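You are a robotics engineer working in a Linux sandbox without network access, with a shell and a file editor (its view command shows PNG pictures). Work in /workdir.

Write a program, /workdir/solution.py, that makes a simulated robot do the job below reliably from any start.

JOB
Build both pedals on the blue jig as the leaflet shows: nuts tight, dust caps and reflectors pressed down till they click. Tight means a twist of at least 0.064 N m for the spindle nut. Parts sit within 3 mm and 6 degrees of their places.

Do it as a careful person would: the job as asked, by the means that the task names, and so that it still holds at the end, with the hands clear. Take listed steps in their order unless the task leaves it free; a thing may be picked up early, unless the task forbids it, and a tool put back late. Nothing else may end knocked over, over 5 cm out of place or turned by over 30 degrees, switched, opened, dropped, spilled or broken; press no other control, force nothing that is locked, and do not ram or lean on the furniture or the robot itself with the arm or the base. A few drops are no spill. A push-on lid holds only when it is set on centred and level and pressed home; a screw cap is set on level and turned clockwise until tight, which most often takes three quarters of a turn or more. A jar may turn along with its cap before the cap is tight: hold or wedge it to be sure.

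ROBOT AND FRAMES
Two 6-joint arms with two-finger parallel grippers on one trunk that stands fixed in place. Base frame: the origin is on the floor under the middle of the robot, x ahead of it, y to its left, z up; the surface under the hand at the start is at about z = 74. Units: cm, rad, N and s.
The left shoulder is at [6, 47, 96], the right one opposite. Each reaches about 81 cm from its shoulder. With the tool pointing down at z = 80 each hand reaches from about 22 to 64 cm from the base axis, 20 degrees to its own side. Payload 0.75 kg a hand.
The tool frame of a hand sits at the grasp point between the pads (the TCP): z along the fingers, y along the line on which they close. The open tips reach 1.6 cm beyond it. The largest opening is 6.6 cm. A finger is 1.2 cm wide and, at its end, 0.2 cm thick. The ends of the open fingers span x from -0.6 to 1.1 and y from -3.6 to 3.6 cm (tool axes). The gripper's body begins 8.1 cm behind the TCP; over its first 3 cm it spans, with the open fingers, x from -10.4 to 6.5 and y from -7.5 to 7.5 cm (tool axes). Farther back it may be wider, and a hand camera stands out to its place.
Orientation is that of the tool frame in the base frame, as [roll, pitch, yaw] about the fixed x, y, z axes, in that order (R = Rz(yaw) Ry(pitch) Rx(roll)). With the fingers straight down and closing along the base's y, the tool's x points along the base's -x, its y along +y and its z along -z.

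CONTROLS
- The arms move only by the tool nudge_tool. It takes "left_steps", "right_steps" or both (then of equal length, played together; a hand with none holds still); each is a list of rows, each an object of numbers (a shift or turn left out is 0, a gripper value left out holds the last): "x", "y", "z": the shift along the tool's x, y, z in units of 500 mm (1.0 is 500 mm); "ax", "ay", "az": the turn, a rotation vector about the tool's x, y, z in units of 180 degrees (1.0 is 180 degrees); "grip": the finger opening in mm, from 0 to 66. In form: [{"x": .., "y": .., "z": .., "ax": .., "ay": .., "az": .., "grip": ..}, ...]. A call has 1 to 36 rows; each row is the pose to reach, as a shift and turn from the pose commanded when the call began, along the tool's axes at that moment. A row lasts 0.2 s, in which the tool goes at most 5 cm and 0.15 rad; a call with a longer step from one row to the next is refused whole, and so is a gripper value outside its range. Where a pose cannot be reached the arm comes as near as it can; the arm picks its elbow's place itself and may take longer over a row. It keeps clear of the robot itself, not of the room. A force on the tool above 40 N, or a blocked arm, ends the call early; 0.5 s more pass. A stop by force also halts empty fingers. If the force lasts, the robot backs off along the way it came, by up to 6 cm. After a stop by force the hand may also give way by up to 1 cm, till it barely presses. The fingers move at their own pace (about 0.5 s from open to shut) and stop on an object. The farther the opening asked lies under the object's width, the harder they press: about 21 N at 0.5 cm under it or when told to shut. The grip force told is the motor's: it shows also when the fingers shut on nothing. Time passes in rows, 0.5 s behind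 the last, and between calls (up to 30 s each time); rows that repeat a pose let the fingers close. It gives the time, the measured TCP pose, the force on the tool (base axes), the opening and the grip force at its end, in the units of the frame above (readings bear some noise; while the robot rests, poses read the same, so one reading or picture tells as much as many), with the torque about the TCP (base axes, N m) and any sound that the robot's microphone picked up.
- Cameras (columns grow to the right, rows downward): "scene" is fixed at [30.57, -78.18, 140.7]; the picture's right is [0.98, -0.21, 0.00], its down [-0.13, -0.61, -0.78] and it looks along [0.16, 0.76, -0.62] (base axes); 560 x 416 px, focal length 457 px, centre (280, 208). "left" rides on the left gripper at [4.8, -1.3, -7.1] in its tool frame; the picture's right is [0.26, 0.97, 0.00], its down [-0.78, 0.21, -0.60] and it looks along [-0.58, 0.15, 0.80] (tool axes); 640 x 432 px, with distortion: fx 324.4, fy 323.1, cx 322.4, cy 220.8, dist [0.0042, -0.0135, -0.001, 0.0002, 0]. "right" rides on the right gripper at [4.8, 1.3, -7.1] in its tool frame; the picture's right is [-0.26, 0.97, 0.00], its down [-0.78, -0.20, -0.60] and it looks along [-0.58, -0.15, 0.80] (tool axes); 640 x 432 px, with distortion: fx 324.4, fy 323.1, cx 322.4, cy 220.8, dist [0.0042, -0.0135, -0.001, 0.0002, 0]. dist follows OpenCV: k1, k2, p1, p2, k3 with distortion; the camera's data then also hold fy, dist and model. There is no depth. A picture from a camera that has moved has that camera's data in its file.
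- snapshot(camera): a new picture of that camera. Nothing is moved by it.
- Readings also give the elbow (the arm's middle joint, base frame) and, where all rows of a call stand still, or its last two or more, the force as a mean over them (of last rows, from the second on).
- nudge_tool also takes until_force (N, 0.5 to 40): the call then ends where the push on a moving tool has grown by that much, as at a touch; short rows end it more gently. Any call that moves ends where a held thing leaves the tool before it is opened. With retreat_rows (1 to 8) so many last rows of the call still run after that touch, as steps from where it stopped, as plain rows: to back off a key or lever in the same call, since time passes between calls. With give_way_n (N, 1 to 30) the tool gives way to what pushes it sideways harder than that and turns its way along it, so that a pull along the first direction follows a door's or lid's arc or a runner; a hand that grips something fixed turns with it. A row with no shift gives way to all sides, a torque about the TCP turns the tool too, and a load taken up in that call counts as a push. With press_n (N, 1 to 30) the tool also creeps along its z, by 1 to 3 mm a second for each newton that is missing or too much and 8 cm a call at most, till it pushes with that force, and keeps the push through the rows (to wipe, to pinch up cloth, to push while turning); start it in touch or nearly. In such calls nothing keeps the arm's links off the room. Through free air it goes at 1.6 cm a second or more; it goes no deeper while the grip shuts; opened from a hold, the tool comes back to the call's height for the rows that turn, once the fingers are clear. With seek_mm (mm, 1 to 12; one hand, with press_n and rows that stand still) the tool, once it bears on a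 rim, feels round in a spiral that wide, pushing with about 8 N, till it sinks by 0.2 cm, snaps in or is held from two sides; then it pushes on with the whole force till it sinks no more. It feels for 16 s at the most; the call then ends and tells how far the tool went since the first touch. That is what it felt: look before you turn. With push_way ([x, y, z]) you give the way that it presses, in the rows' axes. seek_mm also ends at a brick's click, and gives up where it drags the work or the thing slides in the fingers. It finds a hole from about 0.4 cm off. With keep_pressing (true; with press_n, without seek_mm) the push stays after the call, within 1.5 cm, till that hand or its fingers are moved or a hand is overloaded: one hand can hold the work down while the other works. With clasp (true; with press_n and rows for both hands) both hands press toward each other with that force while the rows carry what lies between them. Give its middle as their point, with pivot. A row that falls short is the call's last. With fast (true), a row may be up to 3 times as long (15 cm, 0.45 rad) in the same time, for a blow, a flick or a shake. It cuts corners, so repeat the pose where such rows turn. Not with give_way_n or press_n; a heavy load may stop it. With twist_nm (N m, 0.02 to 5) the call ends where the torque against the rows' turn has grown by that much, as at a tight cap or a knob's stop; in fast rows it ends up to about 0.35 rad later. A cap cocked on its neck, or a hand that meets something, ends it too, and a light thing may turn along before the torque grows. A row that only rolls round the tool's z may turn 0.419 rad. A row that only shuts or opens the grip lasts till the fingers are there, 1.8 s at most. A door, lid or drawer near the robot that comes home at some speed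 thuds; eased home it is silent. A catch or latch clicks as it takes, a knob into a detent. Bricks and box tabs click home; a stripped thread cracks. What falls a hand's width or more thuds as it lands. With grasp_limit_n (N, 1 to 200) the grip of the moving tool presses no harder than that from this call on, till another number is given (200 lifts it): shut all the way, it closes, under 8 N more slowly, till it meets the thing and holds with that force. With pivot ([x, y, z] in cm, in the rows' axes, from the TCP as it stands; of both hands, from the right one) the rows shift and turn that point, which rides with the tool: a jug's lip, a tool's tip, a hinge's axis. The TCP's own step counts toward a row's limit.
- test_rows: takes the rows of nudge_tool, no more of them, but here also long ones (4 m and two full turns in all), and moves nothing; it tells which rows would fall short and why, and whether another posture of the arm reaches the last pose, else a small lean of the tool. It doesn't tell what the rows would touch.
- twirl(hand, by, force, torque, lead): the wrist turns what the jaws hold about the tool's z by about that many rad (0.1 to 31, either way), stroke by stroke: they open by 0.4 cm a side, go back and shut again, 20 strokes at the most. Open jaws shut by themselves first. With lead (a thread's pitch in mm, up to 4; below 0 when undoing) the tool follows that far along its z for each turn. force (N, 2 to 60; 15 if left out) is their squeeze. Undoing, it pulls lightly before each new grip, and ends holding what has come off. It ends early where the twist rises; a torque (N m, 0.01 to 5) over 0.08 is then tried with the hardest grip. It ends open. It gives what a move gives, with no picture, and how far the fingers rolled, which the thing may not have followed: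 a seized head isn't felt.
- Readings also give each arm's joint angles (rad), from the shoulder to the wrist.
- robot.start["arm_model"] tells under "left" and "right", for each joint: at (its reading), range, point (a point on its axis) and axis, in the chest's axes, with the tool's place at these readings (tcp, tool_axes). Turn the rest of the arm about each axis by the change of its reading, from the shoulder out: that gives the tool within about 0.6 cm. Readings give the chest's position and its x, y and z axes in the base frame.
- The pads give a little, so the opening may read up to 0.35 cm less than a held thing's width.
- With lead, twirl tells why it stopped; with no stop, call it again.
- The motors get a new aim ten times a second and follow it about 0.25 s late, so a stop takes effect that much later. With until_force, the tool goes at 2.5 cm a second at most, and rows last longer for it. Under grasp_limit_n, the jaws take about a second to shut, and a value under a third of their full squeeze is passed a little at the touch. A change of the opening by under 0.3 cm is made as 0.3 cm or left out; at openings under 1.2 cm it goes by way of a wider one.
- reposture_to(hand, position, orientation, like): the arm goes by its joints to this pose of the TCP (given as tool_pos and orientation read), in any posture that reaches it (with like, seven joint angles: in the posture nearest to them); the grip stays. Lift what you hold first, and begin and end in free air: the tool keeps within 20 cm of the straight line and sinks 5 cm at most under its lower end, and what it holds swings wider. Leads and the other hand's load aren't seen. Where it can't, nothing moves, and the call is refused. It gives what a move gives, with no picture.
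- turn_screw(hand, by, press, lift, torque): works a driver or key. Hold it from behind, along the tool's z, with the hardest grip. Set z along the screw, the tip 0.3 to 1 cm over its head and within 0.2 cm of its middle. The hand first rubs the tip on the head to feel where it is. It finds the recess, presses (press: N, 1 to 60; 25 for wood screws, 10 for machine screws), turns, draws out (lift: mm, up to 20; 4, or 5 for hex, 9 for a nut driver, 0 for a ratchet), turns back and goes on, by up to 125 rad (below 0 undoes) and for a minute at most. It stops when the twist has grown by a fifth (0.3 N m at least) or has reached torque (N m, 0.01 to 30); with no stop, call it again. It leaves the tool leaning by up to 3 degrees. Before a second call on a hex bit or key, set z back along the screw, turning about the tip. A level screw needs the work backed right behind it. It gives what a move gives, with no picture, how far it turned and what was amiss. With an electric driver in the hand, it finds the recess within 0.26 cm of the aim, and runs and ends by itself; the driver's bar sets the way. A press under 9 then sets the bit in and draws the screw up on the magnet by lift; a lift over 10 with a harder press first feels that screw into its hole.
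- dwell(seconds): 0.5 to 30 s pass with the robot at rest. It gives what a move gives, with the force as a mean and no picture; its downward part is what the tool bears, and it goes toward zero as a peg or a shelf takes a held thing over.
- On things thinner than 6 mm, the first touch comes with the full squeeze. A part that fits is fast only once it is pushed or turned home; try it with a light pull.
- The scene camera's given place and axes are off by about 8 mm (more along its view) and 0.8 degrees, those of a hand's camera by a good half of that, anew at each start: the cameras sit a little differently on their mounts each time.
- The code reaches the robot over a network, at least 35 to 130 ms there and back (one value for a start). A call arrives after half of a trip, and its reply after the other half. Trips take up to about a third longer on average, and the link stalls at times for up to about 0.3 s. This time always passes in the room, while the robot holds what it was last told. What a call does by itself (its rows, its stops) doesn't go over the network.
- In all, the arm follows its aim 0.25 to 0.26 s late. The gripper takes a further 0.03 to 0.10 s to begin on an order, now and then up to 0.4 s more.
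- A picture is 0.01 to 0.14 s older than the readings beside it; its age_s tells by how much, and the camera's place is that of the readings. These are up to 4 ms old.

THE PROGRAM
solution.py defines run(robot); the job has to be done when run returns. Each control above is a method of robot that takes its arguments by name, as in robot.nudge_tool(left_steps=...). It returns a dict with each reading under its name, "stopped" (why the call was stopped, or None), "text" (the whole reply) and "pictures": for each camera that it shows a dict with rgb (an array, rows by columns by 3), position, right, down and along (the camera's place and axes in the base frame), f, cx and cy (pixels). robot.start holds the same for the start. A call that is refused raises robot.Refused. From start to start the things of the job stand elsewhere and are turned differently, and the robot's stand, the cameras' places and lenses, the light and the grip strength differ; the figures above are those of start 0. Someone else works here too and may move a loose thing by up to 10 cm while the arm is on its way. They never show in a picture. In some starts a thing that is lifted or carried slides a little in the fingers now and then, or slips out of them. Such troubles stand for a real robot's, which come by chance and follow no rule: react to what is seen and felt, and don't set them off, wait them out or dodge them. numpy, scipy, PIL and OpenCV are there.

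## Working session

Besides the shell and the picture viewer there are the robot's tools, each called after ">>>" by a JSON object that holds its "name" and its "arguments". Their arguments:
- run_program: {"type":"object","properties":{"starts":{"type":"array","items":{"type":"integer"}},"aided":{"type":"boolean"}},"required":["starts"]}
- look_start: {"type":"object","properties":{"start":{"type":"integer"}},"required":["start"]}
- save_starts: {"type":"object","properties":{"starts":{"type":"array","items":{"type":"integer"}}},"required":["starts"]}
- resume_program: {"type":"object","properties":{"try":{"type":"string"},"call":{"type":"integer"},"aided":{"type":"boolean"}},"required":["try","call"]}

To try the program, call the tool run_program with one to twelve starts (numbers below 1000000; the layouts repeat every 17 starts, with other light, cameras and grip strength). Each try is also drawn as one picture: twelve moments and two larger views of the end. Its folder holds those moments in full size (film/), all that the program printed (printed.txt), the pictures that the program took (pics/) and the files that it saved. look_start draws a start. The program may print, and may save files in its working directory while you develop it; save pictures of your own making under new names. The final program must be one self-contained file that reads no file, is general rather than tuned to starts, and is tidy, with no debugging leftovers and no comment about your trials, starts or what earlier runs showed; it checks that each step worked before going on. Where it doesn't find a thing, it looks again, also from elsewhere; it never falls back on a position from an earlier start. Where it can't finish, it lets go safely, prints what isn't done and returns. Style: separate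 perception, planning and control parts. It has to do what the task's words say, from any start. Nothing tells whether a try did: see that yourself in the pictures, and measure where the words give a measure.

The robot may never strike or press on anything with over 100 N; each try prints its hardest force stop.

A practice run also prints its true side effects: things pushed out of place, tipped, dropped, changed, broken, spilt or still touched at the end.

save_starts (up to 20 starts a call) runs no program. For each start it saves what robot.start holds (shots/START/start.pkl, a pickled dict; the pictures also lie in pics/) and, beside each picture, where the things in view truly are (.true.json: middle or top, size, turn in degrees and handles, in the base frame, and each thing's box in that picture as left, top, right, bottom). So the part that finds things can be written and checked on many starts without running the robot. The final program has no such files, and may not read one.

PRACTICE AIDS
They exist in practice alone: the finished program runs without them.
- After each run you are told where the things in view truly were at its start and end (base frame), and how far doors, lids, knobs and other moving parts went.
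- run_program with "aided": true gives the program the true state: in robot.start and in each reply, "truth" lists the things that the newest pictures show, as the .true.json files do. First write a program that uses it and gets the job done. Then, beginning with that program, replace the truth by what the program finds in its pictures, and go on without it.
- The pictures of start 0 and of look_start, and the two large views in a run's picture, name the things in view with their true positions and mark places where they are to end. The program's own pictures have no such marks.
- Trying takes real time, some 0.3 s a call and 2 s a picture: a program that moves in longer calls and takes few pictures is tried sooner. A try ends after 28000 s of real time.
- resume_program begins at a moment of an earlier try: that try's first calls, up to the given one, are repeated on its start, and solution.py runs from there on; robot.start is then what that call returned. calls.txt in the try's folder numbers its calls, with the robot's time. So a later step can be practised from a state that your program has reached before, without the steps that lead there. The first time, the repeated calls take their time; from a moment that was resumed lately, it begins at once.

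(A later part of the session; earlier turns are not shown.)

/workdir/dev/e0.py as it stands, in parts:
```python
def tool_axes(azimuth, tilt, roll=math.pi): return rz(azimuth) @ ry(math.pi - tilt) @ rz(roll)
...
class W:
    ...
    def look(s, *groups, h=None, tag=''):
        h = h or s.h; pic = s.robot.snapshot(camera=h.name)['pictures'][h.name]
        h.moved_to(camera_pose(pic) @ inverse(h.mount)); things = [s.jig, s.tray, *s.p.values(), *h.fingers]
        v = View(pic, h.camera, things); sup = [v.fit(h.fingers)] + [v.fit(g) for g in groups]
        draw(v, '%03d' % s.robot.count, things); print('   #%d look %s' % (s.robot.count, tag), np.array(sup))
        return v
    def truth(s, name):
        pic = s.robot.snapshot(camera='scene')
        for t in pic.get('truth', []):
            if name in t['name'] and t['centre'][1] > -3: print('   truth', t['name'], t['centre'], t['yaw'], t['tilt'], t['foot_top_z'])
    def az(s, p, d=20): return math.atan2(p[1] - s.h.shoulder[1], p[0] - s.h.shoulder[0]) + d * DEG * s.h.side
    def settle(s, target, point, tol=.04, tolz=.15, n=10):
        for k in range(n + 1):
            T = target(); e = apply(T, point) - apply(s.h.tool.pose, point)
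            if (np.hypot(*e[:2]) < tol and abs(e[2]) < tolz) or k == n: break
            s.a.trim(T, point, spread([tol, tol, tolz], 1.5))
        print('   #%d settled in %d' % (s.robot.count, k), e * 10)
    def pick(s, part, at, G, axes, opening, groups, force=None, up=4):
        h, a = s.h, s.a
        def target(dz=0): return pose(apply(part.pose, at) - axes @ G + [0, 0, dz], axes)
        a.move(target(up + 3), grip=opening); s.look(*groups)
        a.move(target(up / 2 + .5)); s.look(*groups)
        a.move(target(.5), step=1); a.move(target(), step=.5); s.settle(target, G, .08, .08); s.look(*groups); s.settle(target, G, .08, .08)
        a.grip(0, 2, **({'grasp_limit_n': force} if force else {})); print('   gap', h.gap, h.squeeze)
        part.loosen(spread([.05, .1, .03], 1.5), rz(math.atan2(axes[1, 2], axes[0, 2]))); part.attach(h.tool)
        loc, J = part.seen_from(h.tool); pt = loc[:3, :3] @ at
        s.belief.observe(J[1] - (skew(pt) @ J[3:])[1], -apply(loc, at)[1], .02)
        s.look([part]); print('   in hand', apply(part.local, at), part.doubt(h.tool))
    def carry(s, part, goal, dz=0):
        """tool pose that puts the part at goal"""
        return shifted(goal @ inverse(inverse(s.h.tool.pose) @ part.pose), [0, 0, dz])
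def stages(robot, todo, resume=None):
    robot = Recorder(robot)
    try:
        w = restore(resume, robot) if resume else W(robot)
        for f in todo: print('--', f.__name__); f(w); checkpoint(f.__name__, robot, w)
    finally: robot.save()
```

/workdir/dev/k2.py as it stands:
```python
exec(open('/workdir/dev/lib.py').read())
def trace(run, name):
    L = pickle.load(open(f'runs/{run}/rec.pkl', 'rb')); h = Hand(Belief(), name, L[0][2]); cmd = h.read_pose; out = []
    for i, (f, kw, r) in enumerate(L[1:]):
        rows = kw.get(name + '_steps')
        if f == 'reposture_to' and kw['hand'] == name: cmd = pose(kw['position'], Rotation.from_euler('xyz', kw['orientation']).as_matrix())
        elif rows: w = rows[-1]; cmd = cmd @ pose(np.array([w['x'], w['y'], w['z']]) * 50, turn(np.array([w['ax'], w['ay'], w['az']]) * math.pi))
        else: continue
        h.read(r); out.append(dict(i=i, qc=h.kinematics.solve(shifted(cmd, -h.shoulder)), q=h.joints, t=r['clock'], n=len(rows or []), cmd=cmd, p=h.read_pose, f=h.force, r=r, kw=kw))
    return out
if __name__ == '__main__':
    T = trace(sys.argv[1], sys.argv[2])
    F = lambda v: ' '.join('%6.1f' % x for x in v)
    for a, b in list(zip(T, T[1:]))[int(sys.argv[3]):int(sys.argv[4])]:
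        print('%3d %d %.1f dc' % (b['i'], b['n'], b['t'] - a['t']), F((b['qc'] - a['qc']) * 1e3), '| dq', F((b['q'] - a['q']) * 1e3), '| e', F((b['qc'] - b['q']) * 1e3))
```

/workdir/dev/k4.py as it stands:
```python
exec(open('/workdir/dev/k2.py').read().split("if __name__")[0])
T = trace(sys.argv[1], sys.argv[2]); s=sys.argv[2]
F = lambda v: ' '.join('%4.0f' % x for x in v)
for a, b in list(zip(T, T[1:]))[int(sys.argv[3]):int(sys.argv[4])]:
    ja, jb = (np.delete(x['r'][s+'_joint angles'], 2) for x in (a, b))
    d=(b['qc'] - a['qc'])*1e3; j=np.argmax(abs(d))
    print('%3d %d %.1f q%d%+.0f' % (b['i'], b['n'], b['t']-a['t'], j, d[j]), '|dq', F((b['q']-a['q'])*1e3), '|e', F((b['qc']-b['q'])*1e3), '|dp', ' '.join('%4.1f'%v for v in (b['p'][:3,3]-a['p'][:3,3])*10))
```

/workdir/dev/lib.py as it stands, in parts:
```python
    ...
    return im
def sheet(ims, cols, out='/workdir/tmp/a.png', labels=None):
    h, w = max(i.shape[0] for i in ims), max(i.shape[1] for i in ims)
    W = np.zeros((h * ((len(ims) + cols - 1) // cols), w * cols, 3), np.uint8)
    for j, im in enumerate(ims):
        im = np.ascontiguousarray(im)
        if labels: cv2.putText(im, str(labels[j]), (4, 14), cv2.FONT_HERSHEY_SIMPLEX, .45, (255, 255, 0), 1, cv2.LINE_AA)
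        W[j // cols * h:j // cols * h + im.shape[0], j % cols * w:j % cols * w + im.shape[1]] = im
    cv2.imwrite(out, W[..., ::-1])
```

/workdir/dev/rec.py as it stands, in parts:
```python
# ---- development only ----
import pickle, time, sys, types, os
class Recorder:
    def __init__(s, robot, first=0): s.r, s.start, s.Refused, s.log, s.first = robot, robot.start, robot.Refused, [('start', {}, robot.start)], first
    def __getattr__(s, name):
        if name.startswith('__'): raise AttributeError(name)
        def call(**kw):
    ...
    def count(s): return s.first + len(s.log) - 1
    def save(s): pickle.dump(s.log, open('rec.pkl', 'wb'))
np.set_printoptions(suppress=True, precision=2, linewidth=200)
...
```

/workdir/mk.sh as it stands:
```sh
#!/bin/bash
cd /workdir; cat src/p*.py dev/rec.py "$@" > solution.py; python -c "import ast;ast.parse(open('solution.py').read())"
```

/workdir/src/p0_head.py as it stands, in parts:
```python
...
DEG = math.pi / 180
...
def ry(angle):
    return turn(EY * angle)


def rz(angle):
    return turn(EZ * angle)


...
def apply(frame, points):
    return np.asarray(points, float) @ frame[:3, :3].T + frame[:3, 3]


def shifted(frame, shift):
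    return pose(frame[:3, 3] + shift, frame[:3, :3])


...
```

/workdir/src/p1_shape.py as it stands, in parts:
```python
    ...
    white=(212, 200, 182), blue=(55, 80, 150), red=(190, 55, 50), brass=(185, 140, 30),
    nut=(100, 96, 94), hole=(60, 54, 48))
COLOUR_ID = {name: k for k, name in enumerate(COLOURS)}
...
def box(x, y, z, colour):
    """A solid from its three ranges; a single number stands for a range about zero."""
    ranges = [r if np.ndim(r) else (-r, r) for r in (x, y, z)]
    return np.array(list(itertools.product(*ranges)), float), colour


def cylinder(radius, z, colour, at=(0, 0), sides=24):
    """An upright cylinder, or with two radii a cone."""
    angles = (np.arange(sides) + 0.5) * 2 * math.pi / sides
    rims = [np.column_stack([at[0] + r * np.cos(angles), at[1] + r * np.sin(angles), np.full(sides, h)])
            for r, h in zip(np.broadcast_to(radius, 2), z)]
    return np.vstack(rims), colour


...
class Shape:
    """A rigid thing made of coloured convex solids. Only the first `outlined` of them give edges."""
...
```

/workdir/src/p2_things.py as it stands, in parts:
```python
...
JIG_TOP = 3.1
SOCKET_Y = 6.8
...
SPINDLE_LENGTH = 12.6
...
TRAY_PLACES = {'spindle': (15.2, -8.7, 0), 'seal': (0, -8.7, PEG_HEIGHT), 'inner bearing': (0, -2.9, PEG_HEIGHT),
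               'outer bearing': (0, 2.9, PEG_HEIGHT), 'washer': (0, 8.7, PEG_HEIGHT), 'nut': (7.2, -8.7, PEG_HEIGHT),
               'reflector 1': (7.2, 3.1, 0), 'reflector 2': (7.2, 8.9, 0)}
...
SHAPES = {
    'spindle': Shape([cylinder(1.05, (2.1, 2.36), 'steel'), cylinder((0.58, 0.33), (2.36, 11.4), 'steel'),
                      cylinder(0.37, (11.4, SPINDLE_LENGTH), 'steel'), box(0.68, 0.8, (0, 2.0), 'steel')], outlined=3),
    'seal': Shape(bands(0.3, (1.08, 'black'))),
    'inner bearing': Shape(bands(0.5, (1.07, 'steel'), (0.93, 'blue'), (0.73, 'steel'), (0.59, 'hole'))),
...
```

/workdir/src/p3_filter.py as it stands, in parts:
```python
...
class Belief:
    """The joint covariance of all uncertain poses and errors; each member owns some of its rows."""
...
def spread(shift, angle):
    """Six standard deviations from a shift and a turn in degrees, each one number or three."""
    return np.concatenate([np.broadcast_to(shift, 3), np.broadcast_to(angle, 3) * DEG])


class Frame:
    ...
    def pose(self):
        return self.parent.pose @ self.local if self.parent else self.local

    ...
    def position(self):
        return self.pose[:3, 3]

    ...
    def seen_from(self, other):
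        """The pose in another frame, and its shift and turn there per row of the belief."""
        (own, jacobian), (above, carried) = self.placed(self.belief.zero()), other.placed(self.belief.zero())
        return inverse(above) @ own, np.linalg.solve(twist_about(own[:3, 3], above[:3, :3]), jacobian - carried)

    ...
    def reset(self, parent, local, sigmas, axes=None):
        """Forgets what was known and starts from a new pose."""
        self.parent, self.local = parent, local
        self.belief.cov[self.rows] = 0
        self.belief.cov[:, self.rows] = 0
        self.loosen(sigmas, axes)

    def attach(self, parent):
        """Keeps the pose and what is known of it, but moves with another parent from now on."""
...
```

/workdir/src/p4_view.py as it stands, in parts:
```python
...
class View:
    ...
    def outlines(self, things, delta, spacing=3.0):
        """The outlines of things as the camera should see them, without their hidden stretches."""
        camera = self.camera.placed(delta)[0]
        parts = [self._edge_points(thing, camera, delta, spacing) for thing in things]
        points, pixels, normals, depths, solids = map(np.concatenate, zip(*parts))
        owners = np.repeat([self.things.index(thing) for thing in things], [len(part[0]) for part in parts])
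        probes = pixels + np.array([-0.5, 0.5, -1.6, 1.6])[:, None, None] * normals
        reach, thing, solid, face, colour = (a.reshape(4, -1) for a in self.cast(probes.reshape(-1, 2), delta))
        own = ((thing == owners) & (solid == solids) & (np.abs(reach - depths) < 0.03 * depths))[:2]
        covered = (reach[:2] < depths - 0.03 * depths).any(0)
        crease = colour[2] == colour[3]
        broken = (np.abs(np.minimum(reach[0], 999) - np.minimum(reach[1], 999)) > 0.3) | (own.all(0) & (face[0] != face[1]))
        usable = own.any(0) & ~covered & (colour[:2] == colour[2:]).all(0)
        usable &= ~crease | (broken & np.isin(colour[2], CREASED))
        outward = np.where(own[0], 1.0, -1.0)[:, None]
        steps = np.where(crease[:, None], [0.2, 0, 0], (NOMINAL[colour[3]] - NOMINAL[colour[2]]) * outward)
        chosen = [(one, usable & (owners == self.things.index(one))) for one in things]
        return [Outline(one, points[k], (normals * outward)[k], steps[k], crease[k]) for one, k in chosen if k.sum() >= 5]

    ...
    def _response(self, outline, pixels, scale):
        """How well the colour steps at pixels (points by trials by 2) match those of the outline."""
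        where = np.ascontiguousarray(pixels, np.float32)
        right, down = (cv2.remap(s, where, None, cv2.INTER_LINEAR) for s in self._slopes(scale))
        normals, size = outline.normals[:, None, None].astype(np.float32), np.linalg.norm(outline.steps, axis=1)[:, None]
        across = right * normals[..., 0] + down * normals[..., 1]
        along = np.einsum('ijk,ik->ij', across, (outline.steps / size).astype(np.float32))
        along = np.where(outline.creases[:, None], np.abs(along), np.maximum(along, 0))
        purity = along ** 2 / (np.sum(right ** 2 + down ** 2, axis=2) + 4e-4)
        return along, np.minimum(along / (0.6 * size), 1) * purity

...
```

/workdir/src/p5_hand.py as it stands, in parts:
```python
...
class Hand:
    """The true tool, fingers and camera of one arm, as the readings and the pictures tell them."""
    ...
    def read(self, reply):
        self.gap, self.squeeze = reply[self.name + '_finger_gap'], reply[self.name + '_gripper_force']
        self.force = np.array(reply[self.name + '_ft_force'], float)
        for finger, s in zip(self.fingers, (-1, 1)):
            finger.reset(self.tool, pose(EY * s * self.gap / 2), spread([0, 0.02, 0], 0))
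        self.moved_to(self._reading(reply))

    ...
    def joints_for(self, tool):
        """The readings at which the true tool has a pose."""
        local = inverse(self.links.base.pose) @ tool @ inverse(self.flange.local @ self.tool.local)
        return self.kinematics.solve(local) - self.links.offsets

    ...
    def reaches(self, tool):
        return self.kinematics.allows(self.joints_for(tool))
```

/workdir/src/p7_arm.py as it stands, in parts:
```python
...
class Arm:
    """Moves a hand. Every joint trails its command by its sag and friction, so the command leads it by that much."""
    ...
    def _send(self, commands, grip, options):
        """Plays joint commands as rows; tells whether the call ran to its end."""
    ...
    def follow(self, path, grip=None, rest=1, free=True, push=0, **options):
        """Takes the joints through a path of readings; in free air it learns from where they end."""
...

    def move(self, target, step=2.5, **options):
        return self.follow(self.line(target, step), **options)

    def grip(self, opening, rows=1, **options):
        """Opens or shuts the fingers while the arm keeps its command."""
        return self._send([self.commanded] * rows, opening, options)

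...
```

```bash
cd /workdir; cat > dev/vs.py <<'E'
"""vs.py RUN cols scale name[:x,y,w,h] ...   (crop in picture px; 'r' prefix = raw picture)"""
import sys, cv2, numpy as np, glob
run = sorted(glob.glob(f'/workdir/runs/{sys.argv[1]}*'))[-1]; cols, sc = int(sys.argv[2]), float(sys.argv[3]); ims = []; crop = None
for a in sys.argv[4:]:
    n, *c = a.split(':'); crop = list(map(int, c[0].split(','))) if c and c[0] else None if c else crop
    if n[0] == 'r':
        im = cv2.imread(sorted(glob.glob(f'{run}/pics/{int(n[1:]):03d}_*.png'))[0]); im = ((im / 255.) ** .7 * 255).astype(np.uint8); k = 1
    else: im = cv2.imread(f'{run}/v/{int(n):03d}.jpg'); k = 2
    if crop: x, y, w, h = crop; im = im[y * k:(y + h) * k, x * k:(x + w) * k]
    im = cv2.resize(im, None, fx=sc / k, fy=sc / k, interpolation=cv2.INTER_CUBIC if sc > k else cv2.INTER_AREA)
    cv2.putText(im, n, (3, 13), 0, .45, (0, 255, 255), 1, 16); ims.append(im)
h, w = max(i.shape[0] for i in ims), max(i.shape[1] for i in ims)
W = np.zeros((h * ((len(ims) + cols - 1) // cols), w * cols, 3), np.uint8)
for j, im in enumerate(ims): W[j // cols * h:j // cols * h + im.shape[0], j % cols * w:j % cols * w + im.shape[1]] = im
cv2.imwrite('/workdir/tmp/a.png', W)
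E
python dev/vs.py 012 2 0.8 18 32 r37 r39
```

```text
Traceback (most recent call last):
  File "/workdir/dev/vs.py", line 7, in <module>
    im = cv2.imread(sorted(glob.glob(f'{run}/pics/{int(n[1:]):03d}_*.png'))[0]); im = ((im / 255.) ** .7 * 255).astype(np.uint8); k = 1
                    ~~~~~~~~~~~~~~~~~~~~~~~~~~~~~~~~~~~~~~~~~~~~~~~~~~~~~~~^^^
IndexError: list index out of range
```

View /workdir/tmp/a.png

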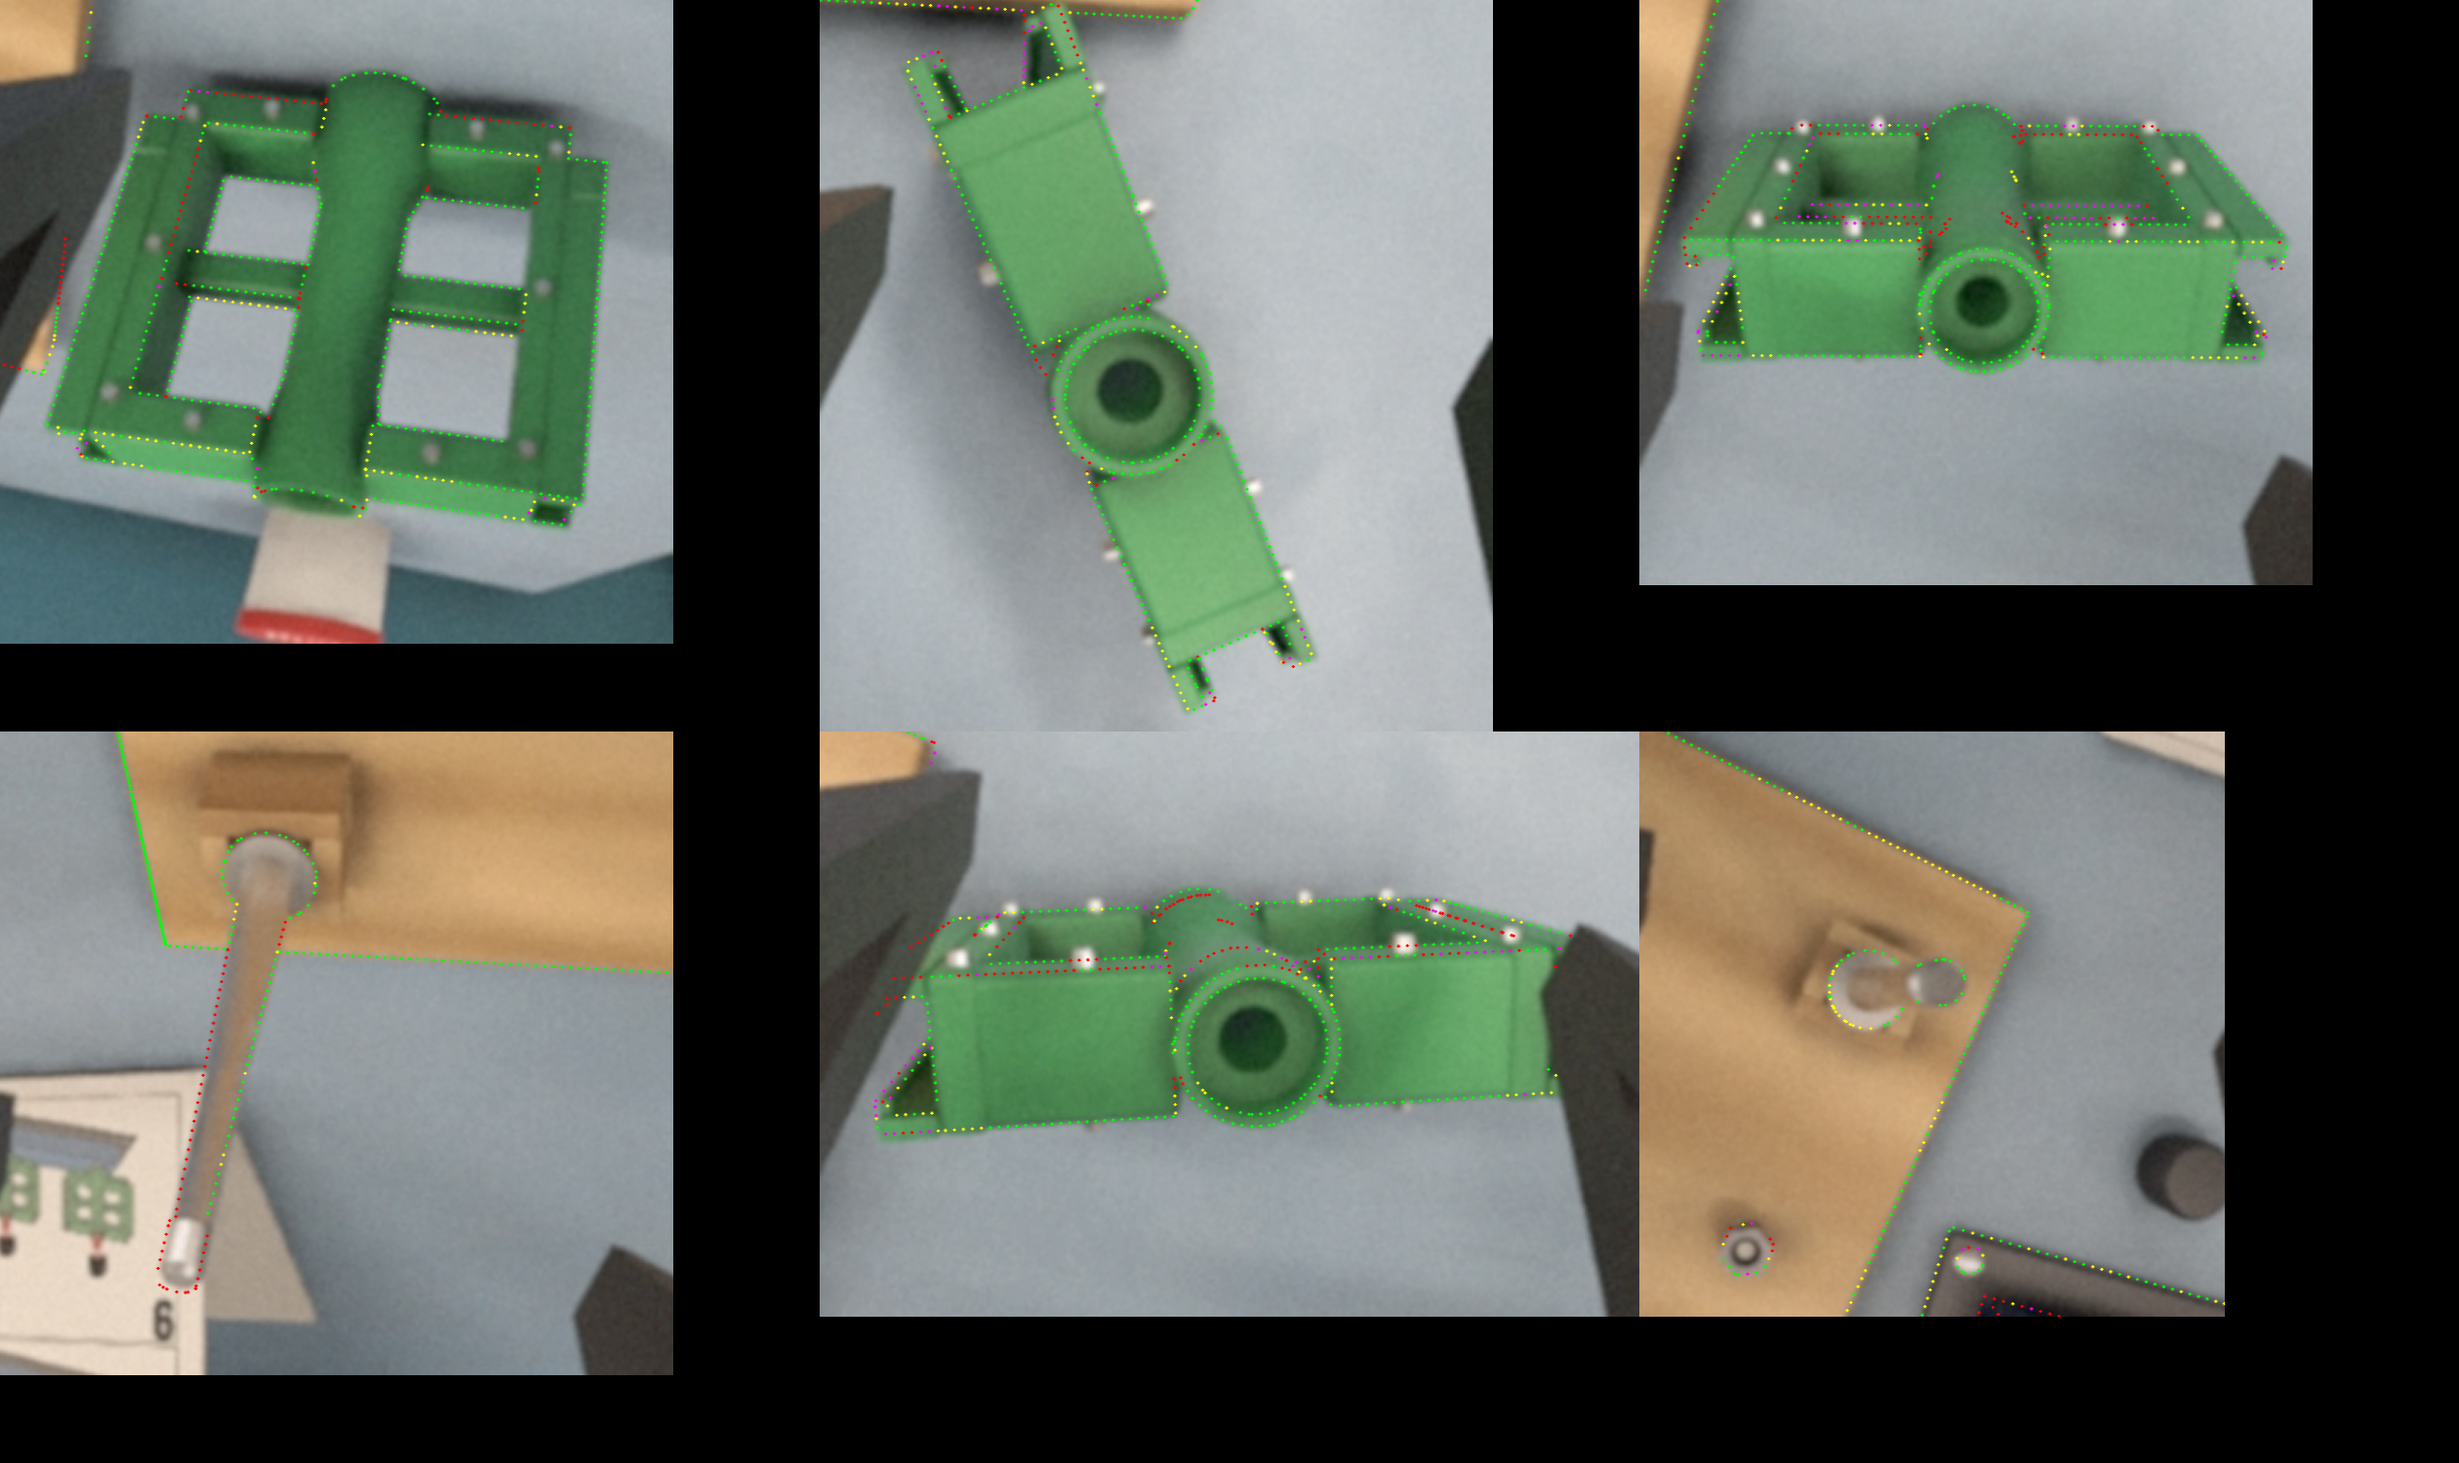

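```bash
cd /workdir; rm tmp/a.png; ls runs/012_start7/pics | tr '\n' ' '; sed -i "s|^run = |import os\nif os.path.exists('/workdir/tmp/a.png'): os.remove('/workdir/tmp/a.png')\nrun = |" dev/vs.py; python - <<'E'
s=open('/workdir/dev/vs.py').read()
s=s.replace("""im = cv2.imread(sorted(glob.glob(f'{run}/pics/{int(n[1:]):03d}_*.png'))[0]);""","""im = raw(int(n[1:]));""")
s=s.replace("for a in sys.argv[4:]:","""import pickle
def raw(i, L=[]):
    if not L: L += pickle.load(open(f'{run}/rec.pkl', 'rb'))
    first = L[0][1].get('first', 0); return list(L[i - first][2]['pictures'].values())[0]['rgb'][..., ::-1]
for a in sys.argv[4:]:""")
open('/workdir/dev/vs.py','w').write(s)
s=open('/workdir/dev/rec.py').read()
s=s.replace("def save(s): pickle","def save(s): s.log[0][1]['first'] = s.first; pickle")
open('/workdir/dev/rec.py','w').write(s)
E
python dev/vs.py 012 2 0.8 18 32 r37 r39
```

```text
000_left.json 000_left.png 000_right.json 000_right.png 000_scene.json 000_scene.png 003_left.json 003_left.png 006_left.json 006_left.png 008_left.json 008_left.png 012_left.json 012_left.png 014_left.json 014_left.png 021_left.json 021_left.png 035_left.json 035_left.png 037_left.json 037_left.png 038_scene.json 038_scene.png 043_right.json 043_right.png 045_right.json 045_right.png 
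```

View /workdir/tmp/a.png

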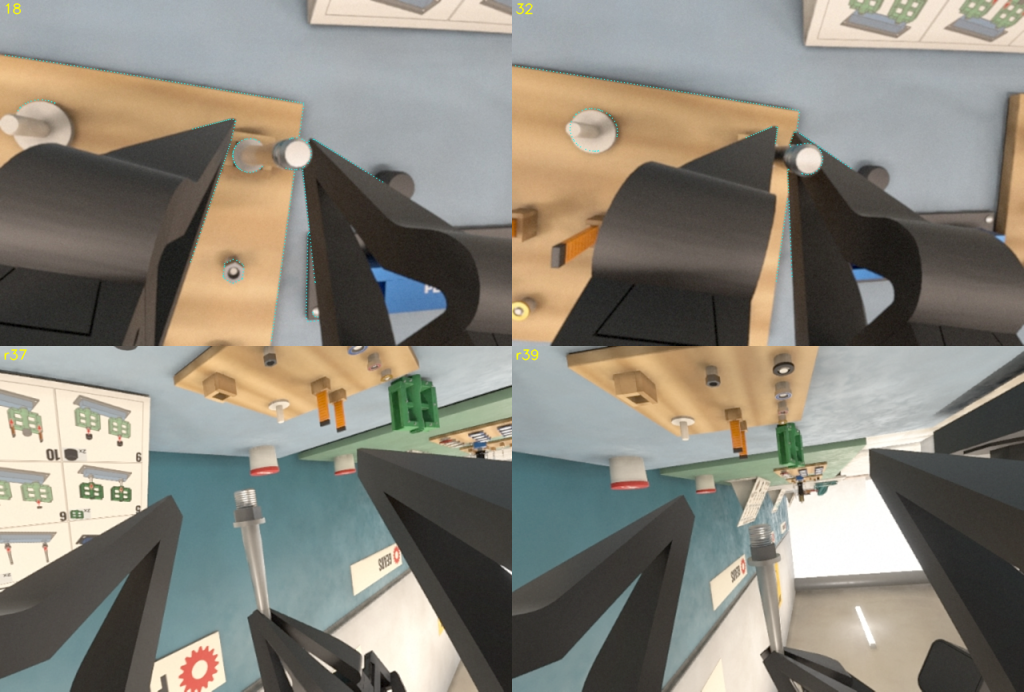

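```bash
cd /workdir; python dev/vs.py 012 2 5 r37:265,165,90,100 r39:270,210,90,100
```

```text
(no output)
```

View /workdir/tmp/a.png

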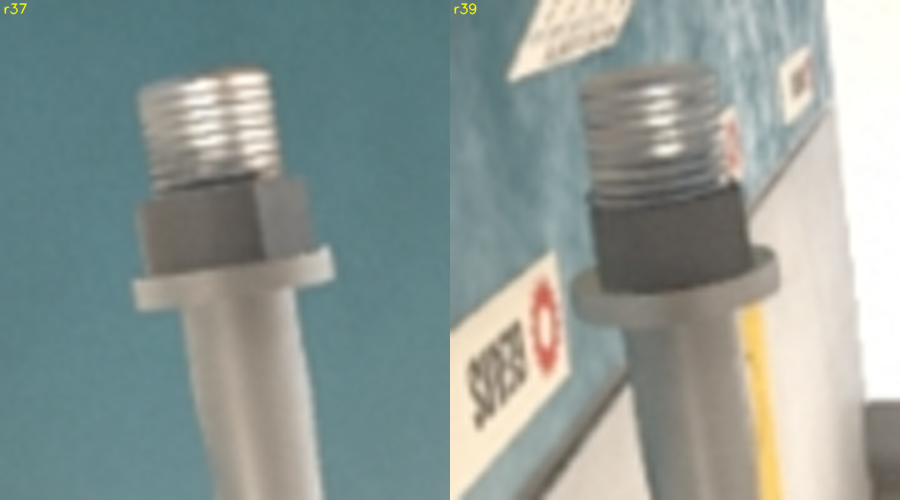

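```bash
cd /workdir; python - <<'E'
s=open('src/p2_things.py').read()
a=s.index("    'spindle': Shape("); b=s.index("    'seal': Shape(")
s=s[:a]+"""    'spindle': Shape([cylinder(0.69, (0, 1.2), 'shiny'), box(0.7, 0.8, (1.2, 2.05), 'nut'), cylinder(1.05, (2.05, 2.35), 'shiny'),
                      cylinder(0.59, (2.35, 3.3), 'shiny'), cylinder((0.59, 0.36), (3.3, 10), 'shiny'),
                      cylinder(0.36, (10, SPINDLE_LENGTH), 'shiny')]),
"""+s[b:]
open('src/p2_things.py','w').write(s)
s=open('src/p1_shape.py').read()
s=s.replace("hole=(60, 54, 48))","hole=(60, 54, 48), shiny=(170, 165, 160))")
open('src/p1_shape.py','w').write(s)
s=open('src/p4_view.py').read()
s=s.replace("""        outward = np.where(own[0]""","""        crease |= (colour[2:] == COLOUR_ID['shiny']).any(0)
        outward = np.where(own[0]""")
s=s.replace("np.abs(along), np.maximum(along, 0))","np.linalg.norm(across, axis=2), np.maximum(along, 0))")
open('src/p4_view.py','w').write(s)
s=open('src/p7_arm.py').read()
s=s.replace("""    def move(self, target""","""    def arc(self, joints):
        \"\"\"Joint readings along the way on which all joints turn evenly to others.\"\"\"
        start = self.hand.joints
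        count = math.ceil(np.abs(joints - start) @ [14, 12, 10, 6, 7, 6] + 0.01)
        return [start + (joints - start) * (k + 1) / count for k in range(count)]

    def move(self, target""")
open('src/p7_arm.py','w').write(s)
s=open('dev/e0.py').read()
s=s.replace("""    def carry(""","""    def go(s, T, z=96, grip=None):
        h, a = s.h, s.a
        if h.tool.position[2] < z - 1: a.move(shifted(h.tool.pose, [0, 0, z - h.tool.position[2]]))
        up = shifted(T, [0, 0, max(0, z - T[2, 3])]); assert h.reaches(up) and h.reaches(T), (h.joints_for(up), h.joints_for(T))
        a.follow(a.arc(h.joints_for(up)), grip=grip)
        if up[2, 3] > T[2, 3]: a.move(T)
    def upright(s, part, at, yaw):
        return s.carry(part, pose(at, rz(yaw)))
    def carry(""")
s=s.replace("a.move(target(up + 3), grip=opening); s.look","s.go(target(up + 3), grip=opening); s.look")
open('dev/e0.py','w').write(s)
E
cat > dev/e1.py <<'E'
def survey(w):
    h, a = w.h, w.a; c = apply(w.tray.pose, [7, 0, 0])
    T = pose([c[0] - 5, c[1], 98], tool_axes(w.az(c), 33 * DEG)); w.go(T, grip=3.0)
    g = [w.tray] + [w.p[n] for n in TRAY_PLACES]
    w.look(g, [w.p['body']], [w.p['cap']])
    c = np.array([52, 8, 94]); a.move(pose(c, tool_axes(w.az(c), 33 * DEG))); w.look([w.jig], g, [w.p['cap']])
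    c = np.array([54, 6, 84]); a.move(pose(c, tool_axes(w.az(c), 33 * DEG))); w.look([w.jig])
    c = np.array([50, 12, 86]); w.go(pose(c, tool_axes(w.az(c, 0), 20 * DEG, 0))); w.look([w.jig], g)
    print(w.jig.position, w.tray.position, h.links.offsets / DEG)
def spindle(w):
    h, a, part = w.h, w.a, w.p['spindle']
    w.pick(part, np.array([0, 0, 4.2]), np.array([.2, 0, .6]), tool_axes(w.az(part.position, -5), 35 * DEG, 0), 3.0, [[w.tray, part, w.p['nut']]], up=2)
    a.move(shifted(h.tool.pose, [0, 0, 3.5]), step=.6); w.look([part, w.tray]); w.truth('pedal spindle'); print(part.pose[:3, 2:].T)
    tgt = lambda z: w.upright(part, apply(w.jig.pose, [0, SOCKET_Y, z]), 0)
    a.move(tgt(JIG_TOP + 2)); w.look([part, w.jig]); a.move(tgt(JIG_TOP + .7), step=.7); w.look([part, w.jig])
    foot = lambda: apply(part.local, [0, 0, 0])
    w.settle(lambda: tgt(JIG_TOP + .3), foot()); w.look([part, w.jig]); w.settle(lambda: tgt(JIG_TOP + .3), foot()); w.truth('pedal spindle'); print(part.pose[:3, 2:].T)
def spindle_in(w):
    h, a, part = w.h, w.a, w.p['spindle']
    tgt = lambda z: w.upright(part, apply(w.jig.pose, [0, SOCKET_Y, z]), 0)
    for z in (2.8, 2.4, 2, 1.6, 1.2, .8, .4):
        a.move(tgt(z), step=.2, free=False); print(z, part.seen_from(w.jig)[0][:3, 3], h.force)
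    w.look([w.jig]); w.truth('pedal spindle')
    a.move(tgt(1.05), step=.3); part.attach(w.jig); a.grip(3); w.truth('pedal spindle')
    part.reset(w.jig, pose([0, SOCKET_Y, 1.05]), spread([.05, .05, .2], [1.5, 1.5, 3])); w.look([w.jig, part]); print(part.local[:3, 2:].T)
    a.move(h.tool.pose @ pose([0, 0, -5])); w.look([w.jig, part]); print(part.local[:3, 2:].T)
def run(robot): stages(robot, [survey, spindle, spindle_in])
E
./mk.sh dev/e0.py dev/e1.py
```

```text
(no output)
```

>>> {"name": "run_program", "arguments": {"starts": [7], "aided": true}}

```text
start 7: the program ran to its end; ended at 83 s after 71 calls; force stops 0; side effects: none; picture: runs/013_start7/film.png
truly, at the start (base frame, cm): pedal spindle middle [63.8, 16.9, 81.7], turned -97.0 degrees; dust seal middle [48.7, 18.7, 76.4], turned -97.0 degrees; inner bearing middle [49.4, 24.5, 76.5], turned -97.0 degrees; pedal body middle [50.5, 46.3, 78.4], turned -74.0 degrees; outer bearing middle [50.1, 30.3, 76.5], turned -97.0 degrees; spindle washer middle [50.8, 36.0, 76.4], turned -97.0 degrees; pedal spindle middle [65.9, -14.3, 81.7], turned -91.0 degrees; dust seal middle [50.7, -14.1, 76.4], turned -91.0 degrees; inner bearing middle [50.6, -19.9, 76.5], turned -91.0 degrees; pedal body middle [55.3, -40.2, 78.4], turned 56.0 degrees; outer bearing middle [50.5, -25.7, 76.5], turned -91.0 degrees; spindle washer middle [50.5, -31.5, 76.4], turned -91.0 degrees; spindle nut middle [55.9, 17.9, 76.6], turned -97.0 degrees; dust cap middle [40.9, 16.4, 75.0], turned -35.0 degrees; pedal reflector middle [57.3, 29.6, 78.5], turned -97.0 degrees; pedal reflector middle [58.0, 35.4, 78.5], turned -97.0 degrees
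truly, at the end (base frame, cm): pedal spindle middle [54.0, 7.8, 81.5], turned -90.0 degrees; inner bearing middle [49.4, 24.5, 76.5], turned -97.0 degrees; pedal body middle [50.5, 46.3, 78.4], turned -74.0 degrees; outer bearing middle [50.1, 30.3, 76.5], turned -97.0 degrees; spindle washer middle [50.8, 36.0, 76.4], turned -97.0 degrees; pedal spindle middle [65.9, -14.3, 81.7], turned -91.0 degrees; dust seal middle [50.7, -14.1, 76.4], turned -91.0 degrees; inner bearing middle [50.6, -19.9, 76.5], turned -91.0 degrees; pedal body middle [55.3, -40.2, 78.4], turned 56.0 degrees; outer bearing middle [50.5, -25.7, 76.5], turned -91.0 degrees; spindle washer middle [50.5, -31.5, 76.4], turned -91.0 degrees; spindle nut middle [55.9, 17.9, 76.6], turned -97.0 degrees; dust cap middle [40.9, 16.4, 75.0], turned -35.0 degrees; pedal reflector middle [57.3, 29.6, 78.5], turned -97.0 degrees; pedal reflector middle [58.0, 35.3, 78.5], turned -97.0 degrees; spindle nut middle [57.9, -14.2, 76.6], turned -91.0 degrees
-- survey
   #3 look  [0.91 0.9  0.38 0.91]
   #5 look  [0.86 0.91 0.91 0.  ]
   #7 look  [0.75 0.89]
   #11 look  [0.92 0.75 0.82]
[54.11  0.95 74.  ] [49.87 27.33 75.4 ] [ 0.15  0.09 -0.06  0.06 -0.98  2.88]
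== checkpoint survey call 11
-- spindle
   #15 look  [0.84 0.89]
   #17 look  [0.89 0.9 ]
   #24 settled in 5 [-0.02  0.8   0.15]
   #25 look  [0.91 0.84]
   #25 settled in 0 [-0.07  0.53  0.12]
   gap 1.05 33.1
   #27 look  [0.88 0.73]
   in hand [0.24 0.   0.55] [0.04 0.02 0.06 0.02 0.01 0.03]
   #29 look  [0.85 0.84]
   truth pedal spindle [63.8, 16.7, 85.4] -96.0 0 [79.0, 91.7]
[[-0.03  0.01  1.  ]
 [64.02 16.64 79.02]]
   #32 look  [0.91 0.83]
   #34 look  [0.87 0.78]
   #44 settled in 10 [-0.98  0.57 -0.13]
   #45 look  [0.87 0.76]
   #55 settled in 10 [ 0.18  0.43 -0.24]
   truth pedal spindle [54.2, 7.7, 83.8] -89.0 3 [77.5, 90.2]
[[ 0.01 -0.01  1.  ]
 [54.15  7.7  77.42]]
== checkpoint spindle call 56
-- spindle_in
2.8 [0.15 6.45 3.08] [ 0.3 -1.2  2.2]
2.4 [0.26 6.39 3.05] [-2.3  1.7  5.7]
2 [0.21 6.73 2.28] [ 0.3 -0.3  0.4]
1.6 [0.2  6.71 1.95] [-1.6  1.8  1.7]
1.2 [0.22 6.63 1.92] [-3.   2.9  8.3]
0.8 [0.29 6.55 1.92] [-10.2   9.2  12.3]
0.4 [0.42 6.46 1.86] [-8.5  8.4 14. ]
   #64 look  [0.88 0.7 ]
   truth pedal spindle [54.7, 7.4, 82.3] -90.0 8 [75.9, 88.8]
   truth pedal spindle [54.0, 7.8, 81.5] -90.0 0 [75.2, 87.8]
   #69 look  [0.96 0.7 ]
[[-0.01 -0.    1.  ]
 [-0.01  6.78  1.1 ]]
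   #71 look  [0.93 0.76]
[[-0.01 -0.    1.  ]
 [-0.01  6.78  1.11]]
== checkpoint spindle_in call 71
```

```bash
cd /workdir; cat > dev/x9.py <<'E'
def run(robot):
    robot = Recorder(robot); t0 = time.time()
    try:
        h = Hand(Belief(), 'left', robot.start); a = Arm(robot, h); s = 1
        p = np.array([54, 7, 88.]); az = math.atan2(p[1] - h.shoulder[1], p[0] - 6) + 20 * DEG
        T = pose(p, rz(az) @ ry(math.pi - 33 * DEG) @ rz(math.pi))
        a.follow(a.arc(h.joints_for(shifted(T, [0, 0, 5])))); a.move(T); q = a.commanded
        for j, d, n, m in ((4, .02, 20, 1), (4, .002, 8, 8), (4, -.03, 20, 1), (4, -.002, 8, 6), (3, .02, 20, 1), (3, .002, 8, 6), (3, -.03, 20, 1), (3, -.002, 8, 4), (5, .02, 10, 2), (5, -.02, 10, 2), (2, .01, 20, 2), (2, .001, 8, 6), (0, .01, 20, 2), (0, .001, 8, 6)):
            for k in range(m):
                t0 = time.time(); qs = [q + np.eye(6)[j] * d * (i + 1) / n for i in range(n)]; q = qs[-1]
                a._send(qs, None, {})
            print(n, round(time.time() - t0, 2), end='; ')
    finally: robot.save()
E
./mk.sh dev/x9.py
```

```text
(no output)
```

>>> {"name": "run_program", "arguments": {"starts": [7]}}

```text
start 7: the program ran to its end; ended at 137 s after 51 calls; force stops 0; side effects: none; picture: runs/014_start7/film.png
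truly, at the start (base frame, cm): pedal spindle middle [63.8, 16.9, 81.7], turned -97.0 degrees; dust seal middle [48.7, 18.7, 76.4], turned -97.0 degrees; inner bearing middle [49.4, 24.5, 76.5], turned -97.0 degrees; pedal body middle [50.5, 46.3, 78.4], turned -74.0 degrees; outer bearing middle [50.1, 30.3, 76.5], turned -97.0 degrees; spindle washer middle [50.8, 36.0, 76.4], turned -97.0 degrees; pedal spindle middle [65.9, -14.3, 81.7], turned -91.0 degrees; dust seal middle [50.7, -14.1, 76.4], turned -91.0 degrees; inner bearing middle [50.6, -19.9, 76.5], turned -91.0 degrees; pedal body middle [55.3, -40.2, 78.4], turned 56.0 degrees; outer bearing middle [50.5, -25.7, 76.5], turned -91.0 degrees; spindle washer middle [50.5, -31.5, 76.4], turned -91.0 degrees; spindle nut middle [55.9, 17.9, 76.6], turned -97.0 degrees; dust cap middle [40.9, 16.4, 75.0], turned -35.0 degrees; pedal reflector middle [57.3, 29.6, 78.5], turned -97.0 degrees; pedal reflector middle [58.0, 35.4, 78.5], turned -97.0 degrees
truly, at the end (base frame, cm): pedal spindle middle [63.8, 16.9, 81.7], turned -97.0 degrees; dust seal middle [48.7, 18.7, 76.4], turned -97.0 degrees; inner bearing middle [49.4, 24.5, 76.5], turned -97.0 degrees; pedal body middle [50.5, 46.3, 78.4], turned -74.0 degrees; outer bearing middle [50.1, 30.3, 76.5], turned -97.0 degrees; spindle washer middle [50.8, 36.0, 76.4], turned -97.0 degrees; pedal spindle middle [65.9, -14.3, 81.7], turned -91.0 degrees; dust seal middle [50.7, -14.1, 76.4], turned -91.0 degrees; inner bearing middle [50.6, -19.9, 76.5], turned -91.0 degrees; pedal body middle [55.3, -40.2, 78.4], turned 56.0 degrees; outer bearing middle [50.5, -25.7, 76.5], turned -91.0 degrees; spindle washer middle [50.5, -31.5, 76.4], turned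 -91.0 degrees; spindle nut middle [55.9, 17.9, 76.6], turned -97.0 degrees; dust cap middle [40.9, 16.4, 75.0], turned -35.0 degrees; pedal reflector middle [57.3, 29.6, 78.5], turned -97.0 degrees; pedal reflector middle [58.0, 35.4, 78.5], turned -97.0 degrees
20 1.62; 8 0.79; 20 1.62; 8 0.83; 20 1.79; 8 0.8; 20 1.6; 8 0.91; 10 0.93; 10 0.94; 20 1.75; 8 0.86; 20 1.84; 8 0.88;
```

```bash
cd /workdir; R=$(ls runs|tail -1); python dev/k4.py $R left 0 60 | cut -c1-150
```

```text
  1 2 1.0 q5-94 |dq   -4   11   -2   -7  -27  -91 |e   -2    5   -6  -11   -8   -0 |dp  5.0 -1.6 -3.5
  2 4 1.4 q4-123 |dq    3   55   68  -52 -118   61 |e    1    8   12   -0  -13   -2 |dp  1.2 -1.6 -48.0
  3 20 4.6 q4+20 |dq   -0    5    8    2    3    2 |e    1    2    4   -2    4   -4 |dp -2.3  2.2 -7.0
  4 8 2.1 q4+2 |dq    1   -0    2   -3    1    3 |e    0    2    2    0    5   -7 |dp -0.5  0.2 -0.5
  5 8 2.2 q4+2 |dq    0    1   -1    6   11   -4 |e    0    1    3   -5   -4   -3 |dp -1.4  1.0 -1.5
  6 8 2.3 q4+2 |dq    0    0    0   -0   -0    0 |e    0    1    3   -5   -1   -3 |dp  0.0  0.0 -0.2
  7 8 2.2 q4+2 |dq   -0    2   -2   -1   11   -2 |e    1   -1    4   -4  -10   -1 |dp -0.6  1.8 -1.5
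  8 8 2.2 q4+2 |dq    0    1   -3    1    1   -1 |e    1   -2    7   -5  -10   -0 |dp  0.3 -0.3  0.1
  9 8 2.2 q4+2 |dq   -0   -0    1   -0   -1    0 |e    1   -2    7   -5   -7   -1 |dp  0.0  0.1 -0.2
 10 8 2.1 q4+2 |dq    0    1   -0   -1    0   -0 |e    0   -3    7   -3   -5   -0 |dp  0.0  0.0 -0.2
 11 8 2.2 q4+2 |dq   -0    0    2    1   -6   -2 |e    1   -3    5   -4    3    2 |dp  0.1 -0.4 -0.6
 12 20 4.6 q4-30 |dq    1    1   -5   -3  -20    3 |e   -0   -5    9   -1   -7   -1 |dp  2.7 -4.1  2.9
 13 8 2.2 q4-2 |dq   -1    1   -1    3   -0   -6 |e    1   -5   10   -4   -9    4 |dp  0.1 -0.1 -0.2
 14 8 2.2 q4-2 |dq    0   -0    1   -1    1    1 |e    1   -5   10   -4  -12    4 |dp -0.2  0.3 -0.2
 15 8 2.2 q4-2 |dq    0    0   -0   -0    0    0 |e    0   -5   10   -4  -14    4 |dp  0.0 -0.1  0.0
 16 8 2.3 q4-2 |dq    0    1   -2    0    1   -0 |e    0   -6   12   -4  -17    4 |dp  0.1 -0.2  0.2
 17 8 2.2 q4-2 |dq    1    0    9    4  -21    1 |e   -0   -6    2   -8    2    3 |dp -0.6 -2.2 -2.1
 18 8 2.2 q4-2 |dq   -0   -0    1    1    2   -2 |e   -0   -6    2   -9   -2    5 |dp -0.3  0.4 -0.2
 19 20 4.6 q3+20 |dq   -1   -1   -1   18    2   -4 |e    1   -5    2   -7   -3   10 |dp -1.3 -0.9  0.0
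 20 8 2.2 q3+2 |dq    1    1   -1    5    0    1 |e   -0   -6    3  -10   -4    9 |dp -0.7 -0.9 -0.4
 21 8 2.1 q3+2 |dq   -0    0   -1    0    0   -0 |e   -0   -6    4   -8   -4    9 |dp  0.1  0.0  0.1
 22 8 2.2 q3+2 |dq    0    0    0    0    0    0 |e   -0   -6    4   -6   -4    9 |dp  0.0  0.0  0.0
 23 8 2.2 q3+2 |dq    0    0   -1    1    6    9 |e   -0   -6    5   -5  -11    1 |dp -0.5  0.7 -0.3
 24 8 2.2 q3+2 |dq    0   -0    0   -2   -1    2 |e   -0   -6    5   -1   -9   -1 |dp  0.2 -0.2  0.3
 25 8 2.2 q3+2 |dq    0    0   -0    0   -0    2 |e   -0   -6    5    1   -9   -3 |dp  0.0 -0.1  0.0
 26 20 4.6 q3-30 |dq   -1    1   -2  -13   -5  -11 |e    1   -7    7  -16   -4    8 |dp  2.4  0.6  0.9
 27 8 2.2 q3-2 |dq    0    0    0   -5   -1    2 |e    0   -7    6  -13   -3    6 |dp  0.3  0.2  0.0
 28 8 2.2 q3-2 |dq    0   -0    0   -4   -0    2 |e   -0   -7    6  -11   -3    4 |dp  0.3  0.2  0.4
 29 8 2.2 q3-2 |dq   -0    0    1   -0   -1    0 |e    0   -7    5  -13   -2    4 |dp  0.0  0.1 -0.2
 30 8 2.2 q3-2 |dq   -0   -1    2   -4   -2    2 |e    0   -6    3  -11   -1    2 |dp  0.3  0.4  0.1
 31 10 2.6 q5+20 |dq    0    1   -1   -8    2   19 |e   -0   -6    4   -3   -3    3 |dp  0.5  0.7  0.0
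 32 10 2.6 q5+20 |dq   -0   -1    2   -1   -0   18 |e   -0   -5    2   -2   -3    5 |dp -0.3  0.4 -0.2
 33 10 2.5 q5-20 |dq    0    1   -3    6    7  -24 |e   -0   -7    5   -8  -10    9 |dp -0.8 -0.1 -0.5
 34 10 2.6 q5-20 |dq    0   -1    1   -1   -2  -11 |e   -0   -6    4   -7   -8   -1 |dp  0.1 -0.1  0.3
 35 20 4.6 q2+10 |dq   -1   -1   11   -6   -8    3 |e    0   -5    3   -1    0   -4 |dp -0.4  1.6 -2.4
 36 20 4.8 q2+10 |dq   -0    1    6    7    1   -8 |e    0   -6    7   -8   -0    4 |dp -2.0  0.9 -3.4
 37 8 2.4 q2+1 |dq    0   -0    1   -4    3    2 |e    0   -6    6   -4   -3    2 |dp -0.2  0.9 -0.6
 38 8 2.2 q2+1 |dq    0   -1    6   -1   -2    0 |e   -0   -5    2   -3   -2    2 |dp -1.0  0.7 -1.5
 39 8 2.2 q2+1 |dq    0   -0    1   -0   -0    0 |e   -0   -5    2   -3   -1    2 |dp -0.1  0.0 -0.1
 40 8 2.2 q2+1 |dq    0    0    0    0    0    0 |e   -0   -5    3   -3   -1    2 |dp  0.0  0.0  0.0
 41 8 2.3 q2+1 |dq    0    0    0   -0   -0    0 |e   -0   -5    4   -3   -1    1 |dp  0.0  0.0 -0.2
 42 8 2.2 q2+1 |dq    0    0    0   -0   -0    0 |e   -0   -5    5   -3   -0    1 |dp  0.0  0.0 -0.1
 43 20 4.6 q0+10 |dq    8    1   -3    7   11   -3 |e    2   -6    8  -10  -11    5 |dp -4.2 -3.2 -0.4
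 44 20 4.6 q0+10 |dq    9   -1    1   -7   -5    7 |e    3   -5    6   -3   -6   -2 |dp -2.7 -4.2  0.5
 45 8 2.2 q0+1 |dq    3    1    0   -4   -3    2 |e    1   -6    6    1   -3   -4 |dp -0.6 -1.4 -0.4
 46 8 2.1 q0+1 |dq    2   -0    1   -1    2    2 |e    1   -6    5    2   -5   -6 |dp -0.9 -0.2 -0.2
 47 8 2.2 q0+1 |dq   -0   -0    1    1   -2   -2 |e    2   -6    4    1   -3   -4 |dp -0.1  0.0 -0.2
 48 8 2.2 q0+1 |dq    2   -0    0   -0    0    2 |e    1   -5    4    1   -4   -6 |dp -1.0 -1.0  0.1
 49 8 2.2 q0+1 |dq    1    0   -0    4   -2   -2 |e    1   -6    4   -3   -1   -3 |dp -0.6 -1.1 -0.2
 50 8 2.2 q0+1 |dq   -0   -1    3    2   -3   -1 |e    2   -5    1   -5    2   -2 |dp -0.3  0.0 -0.3
```

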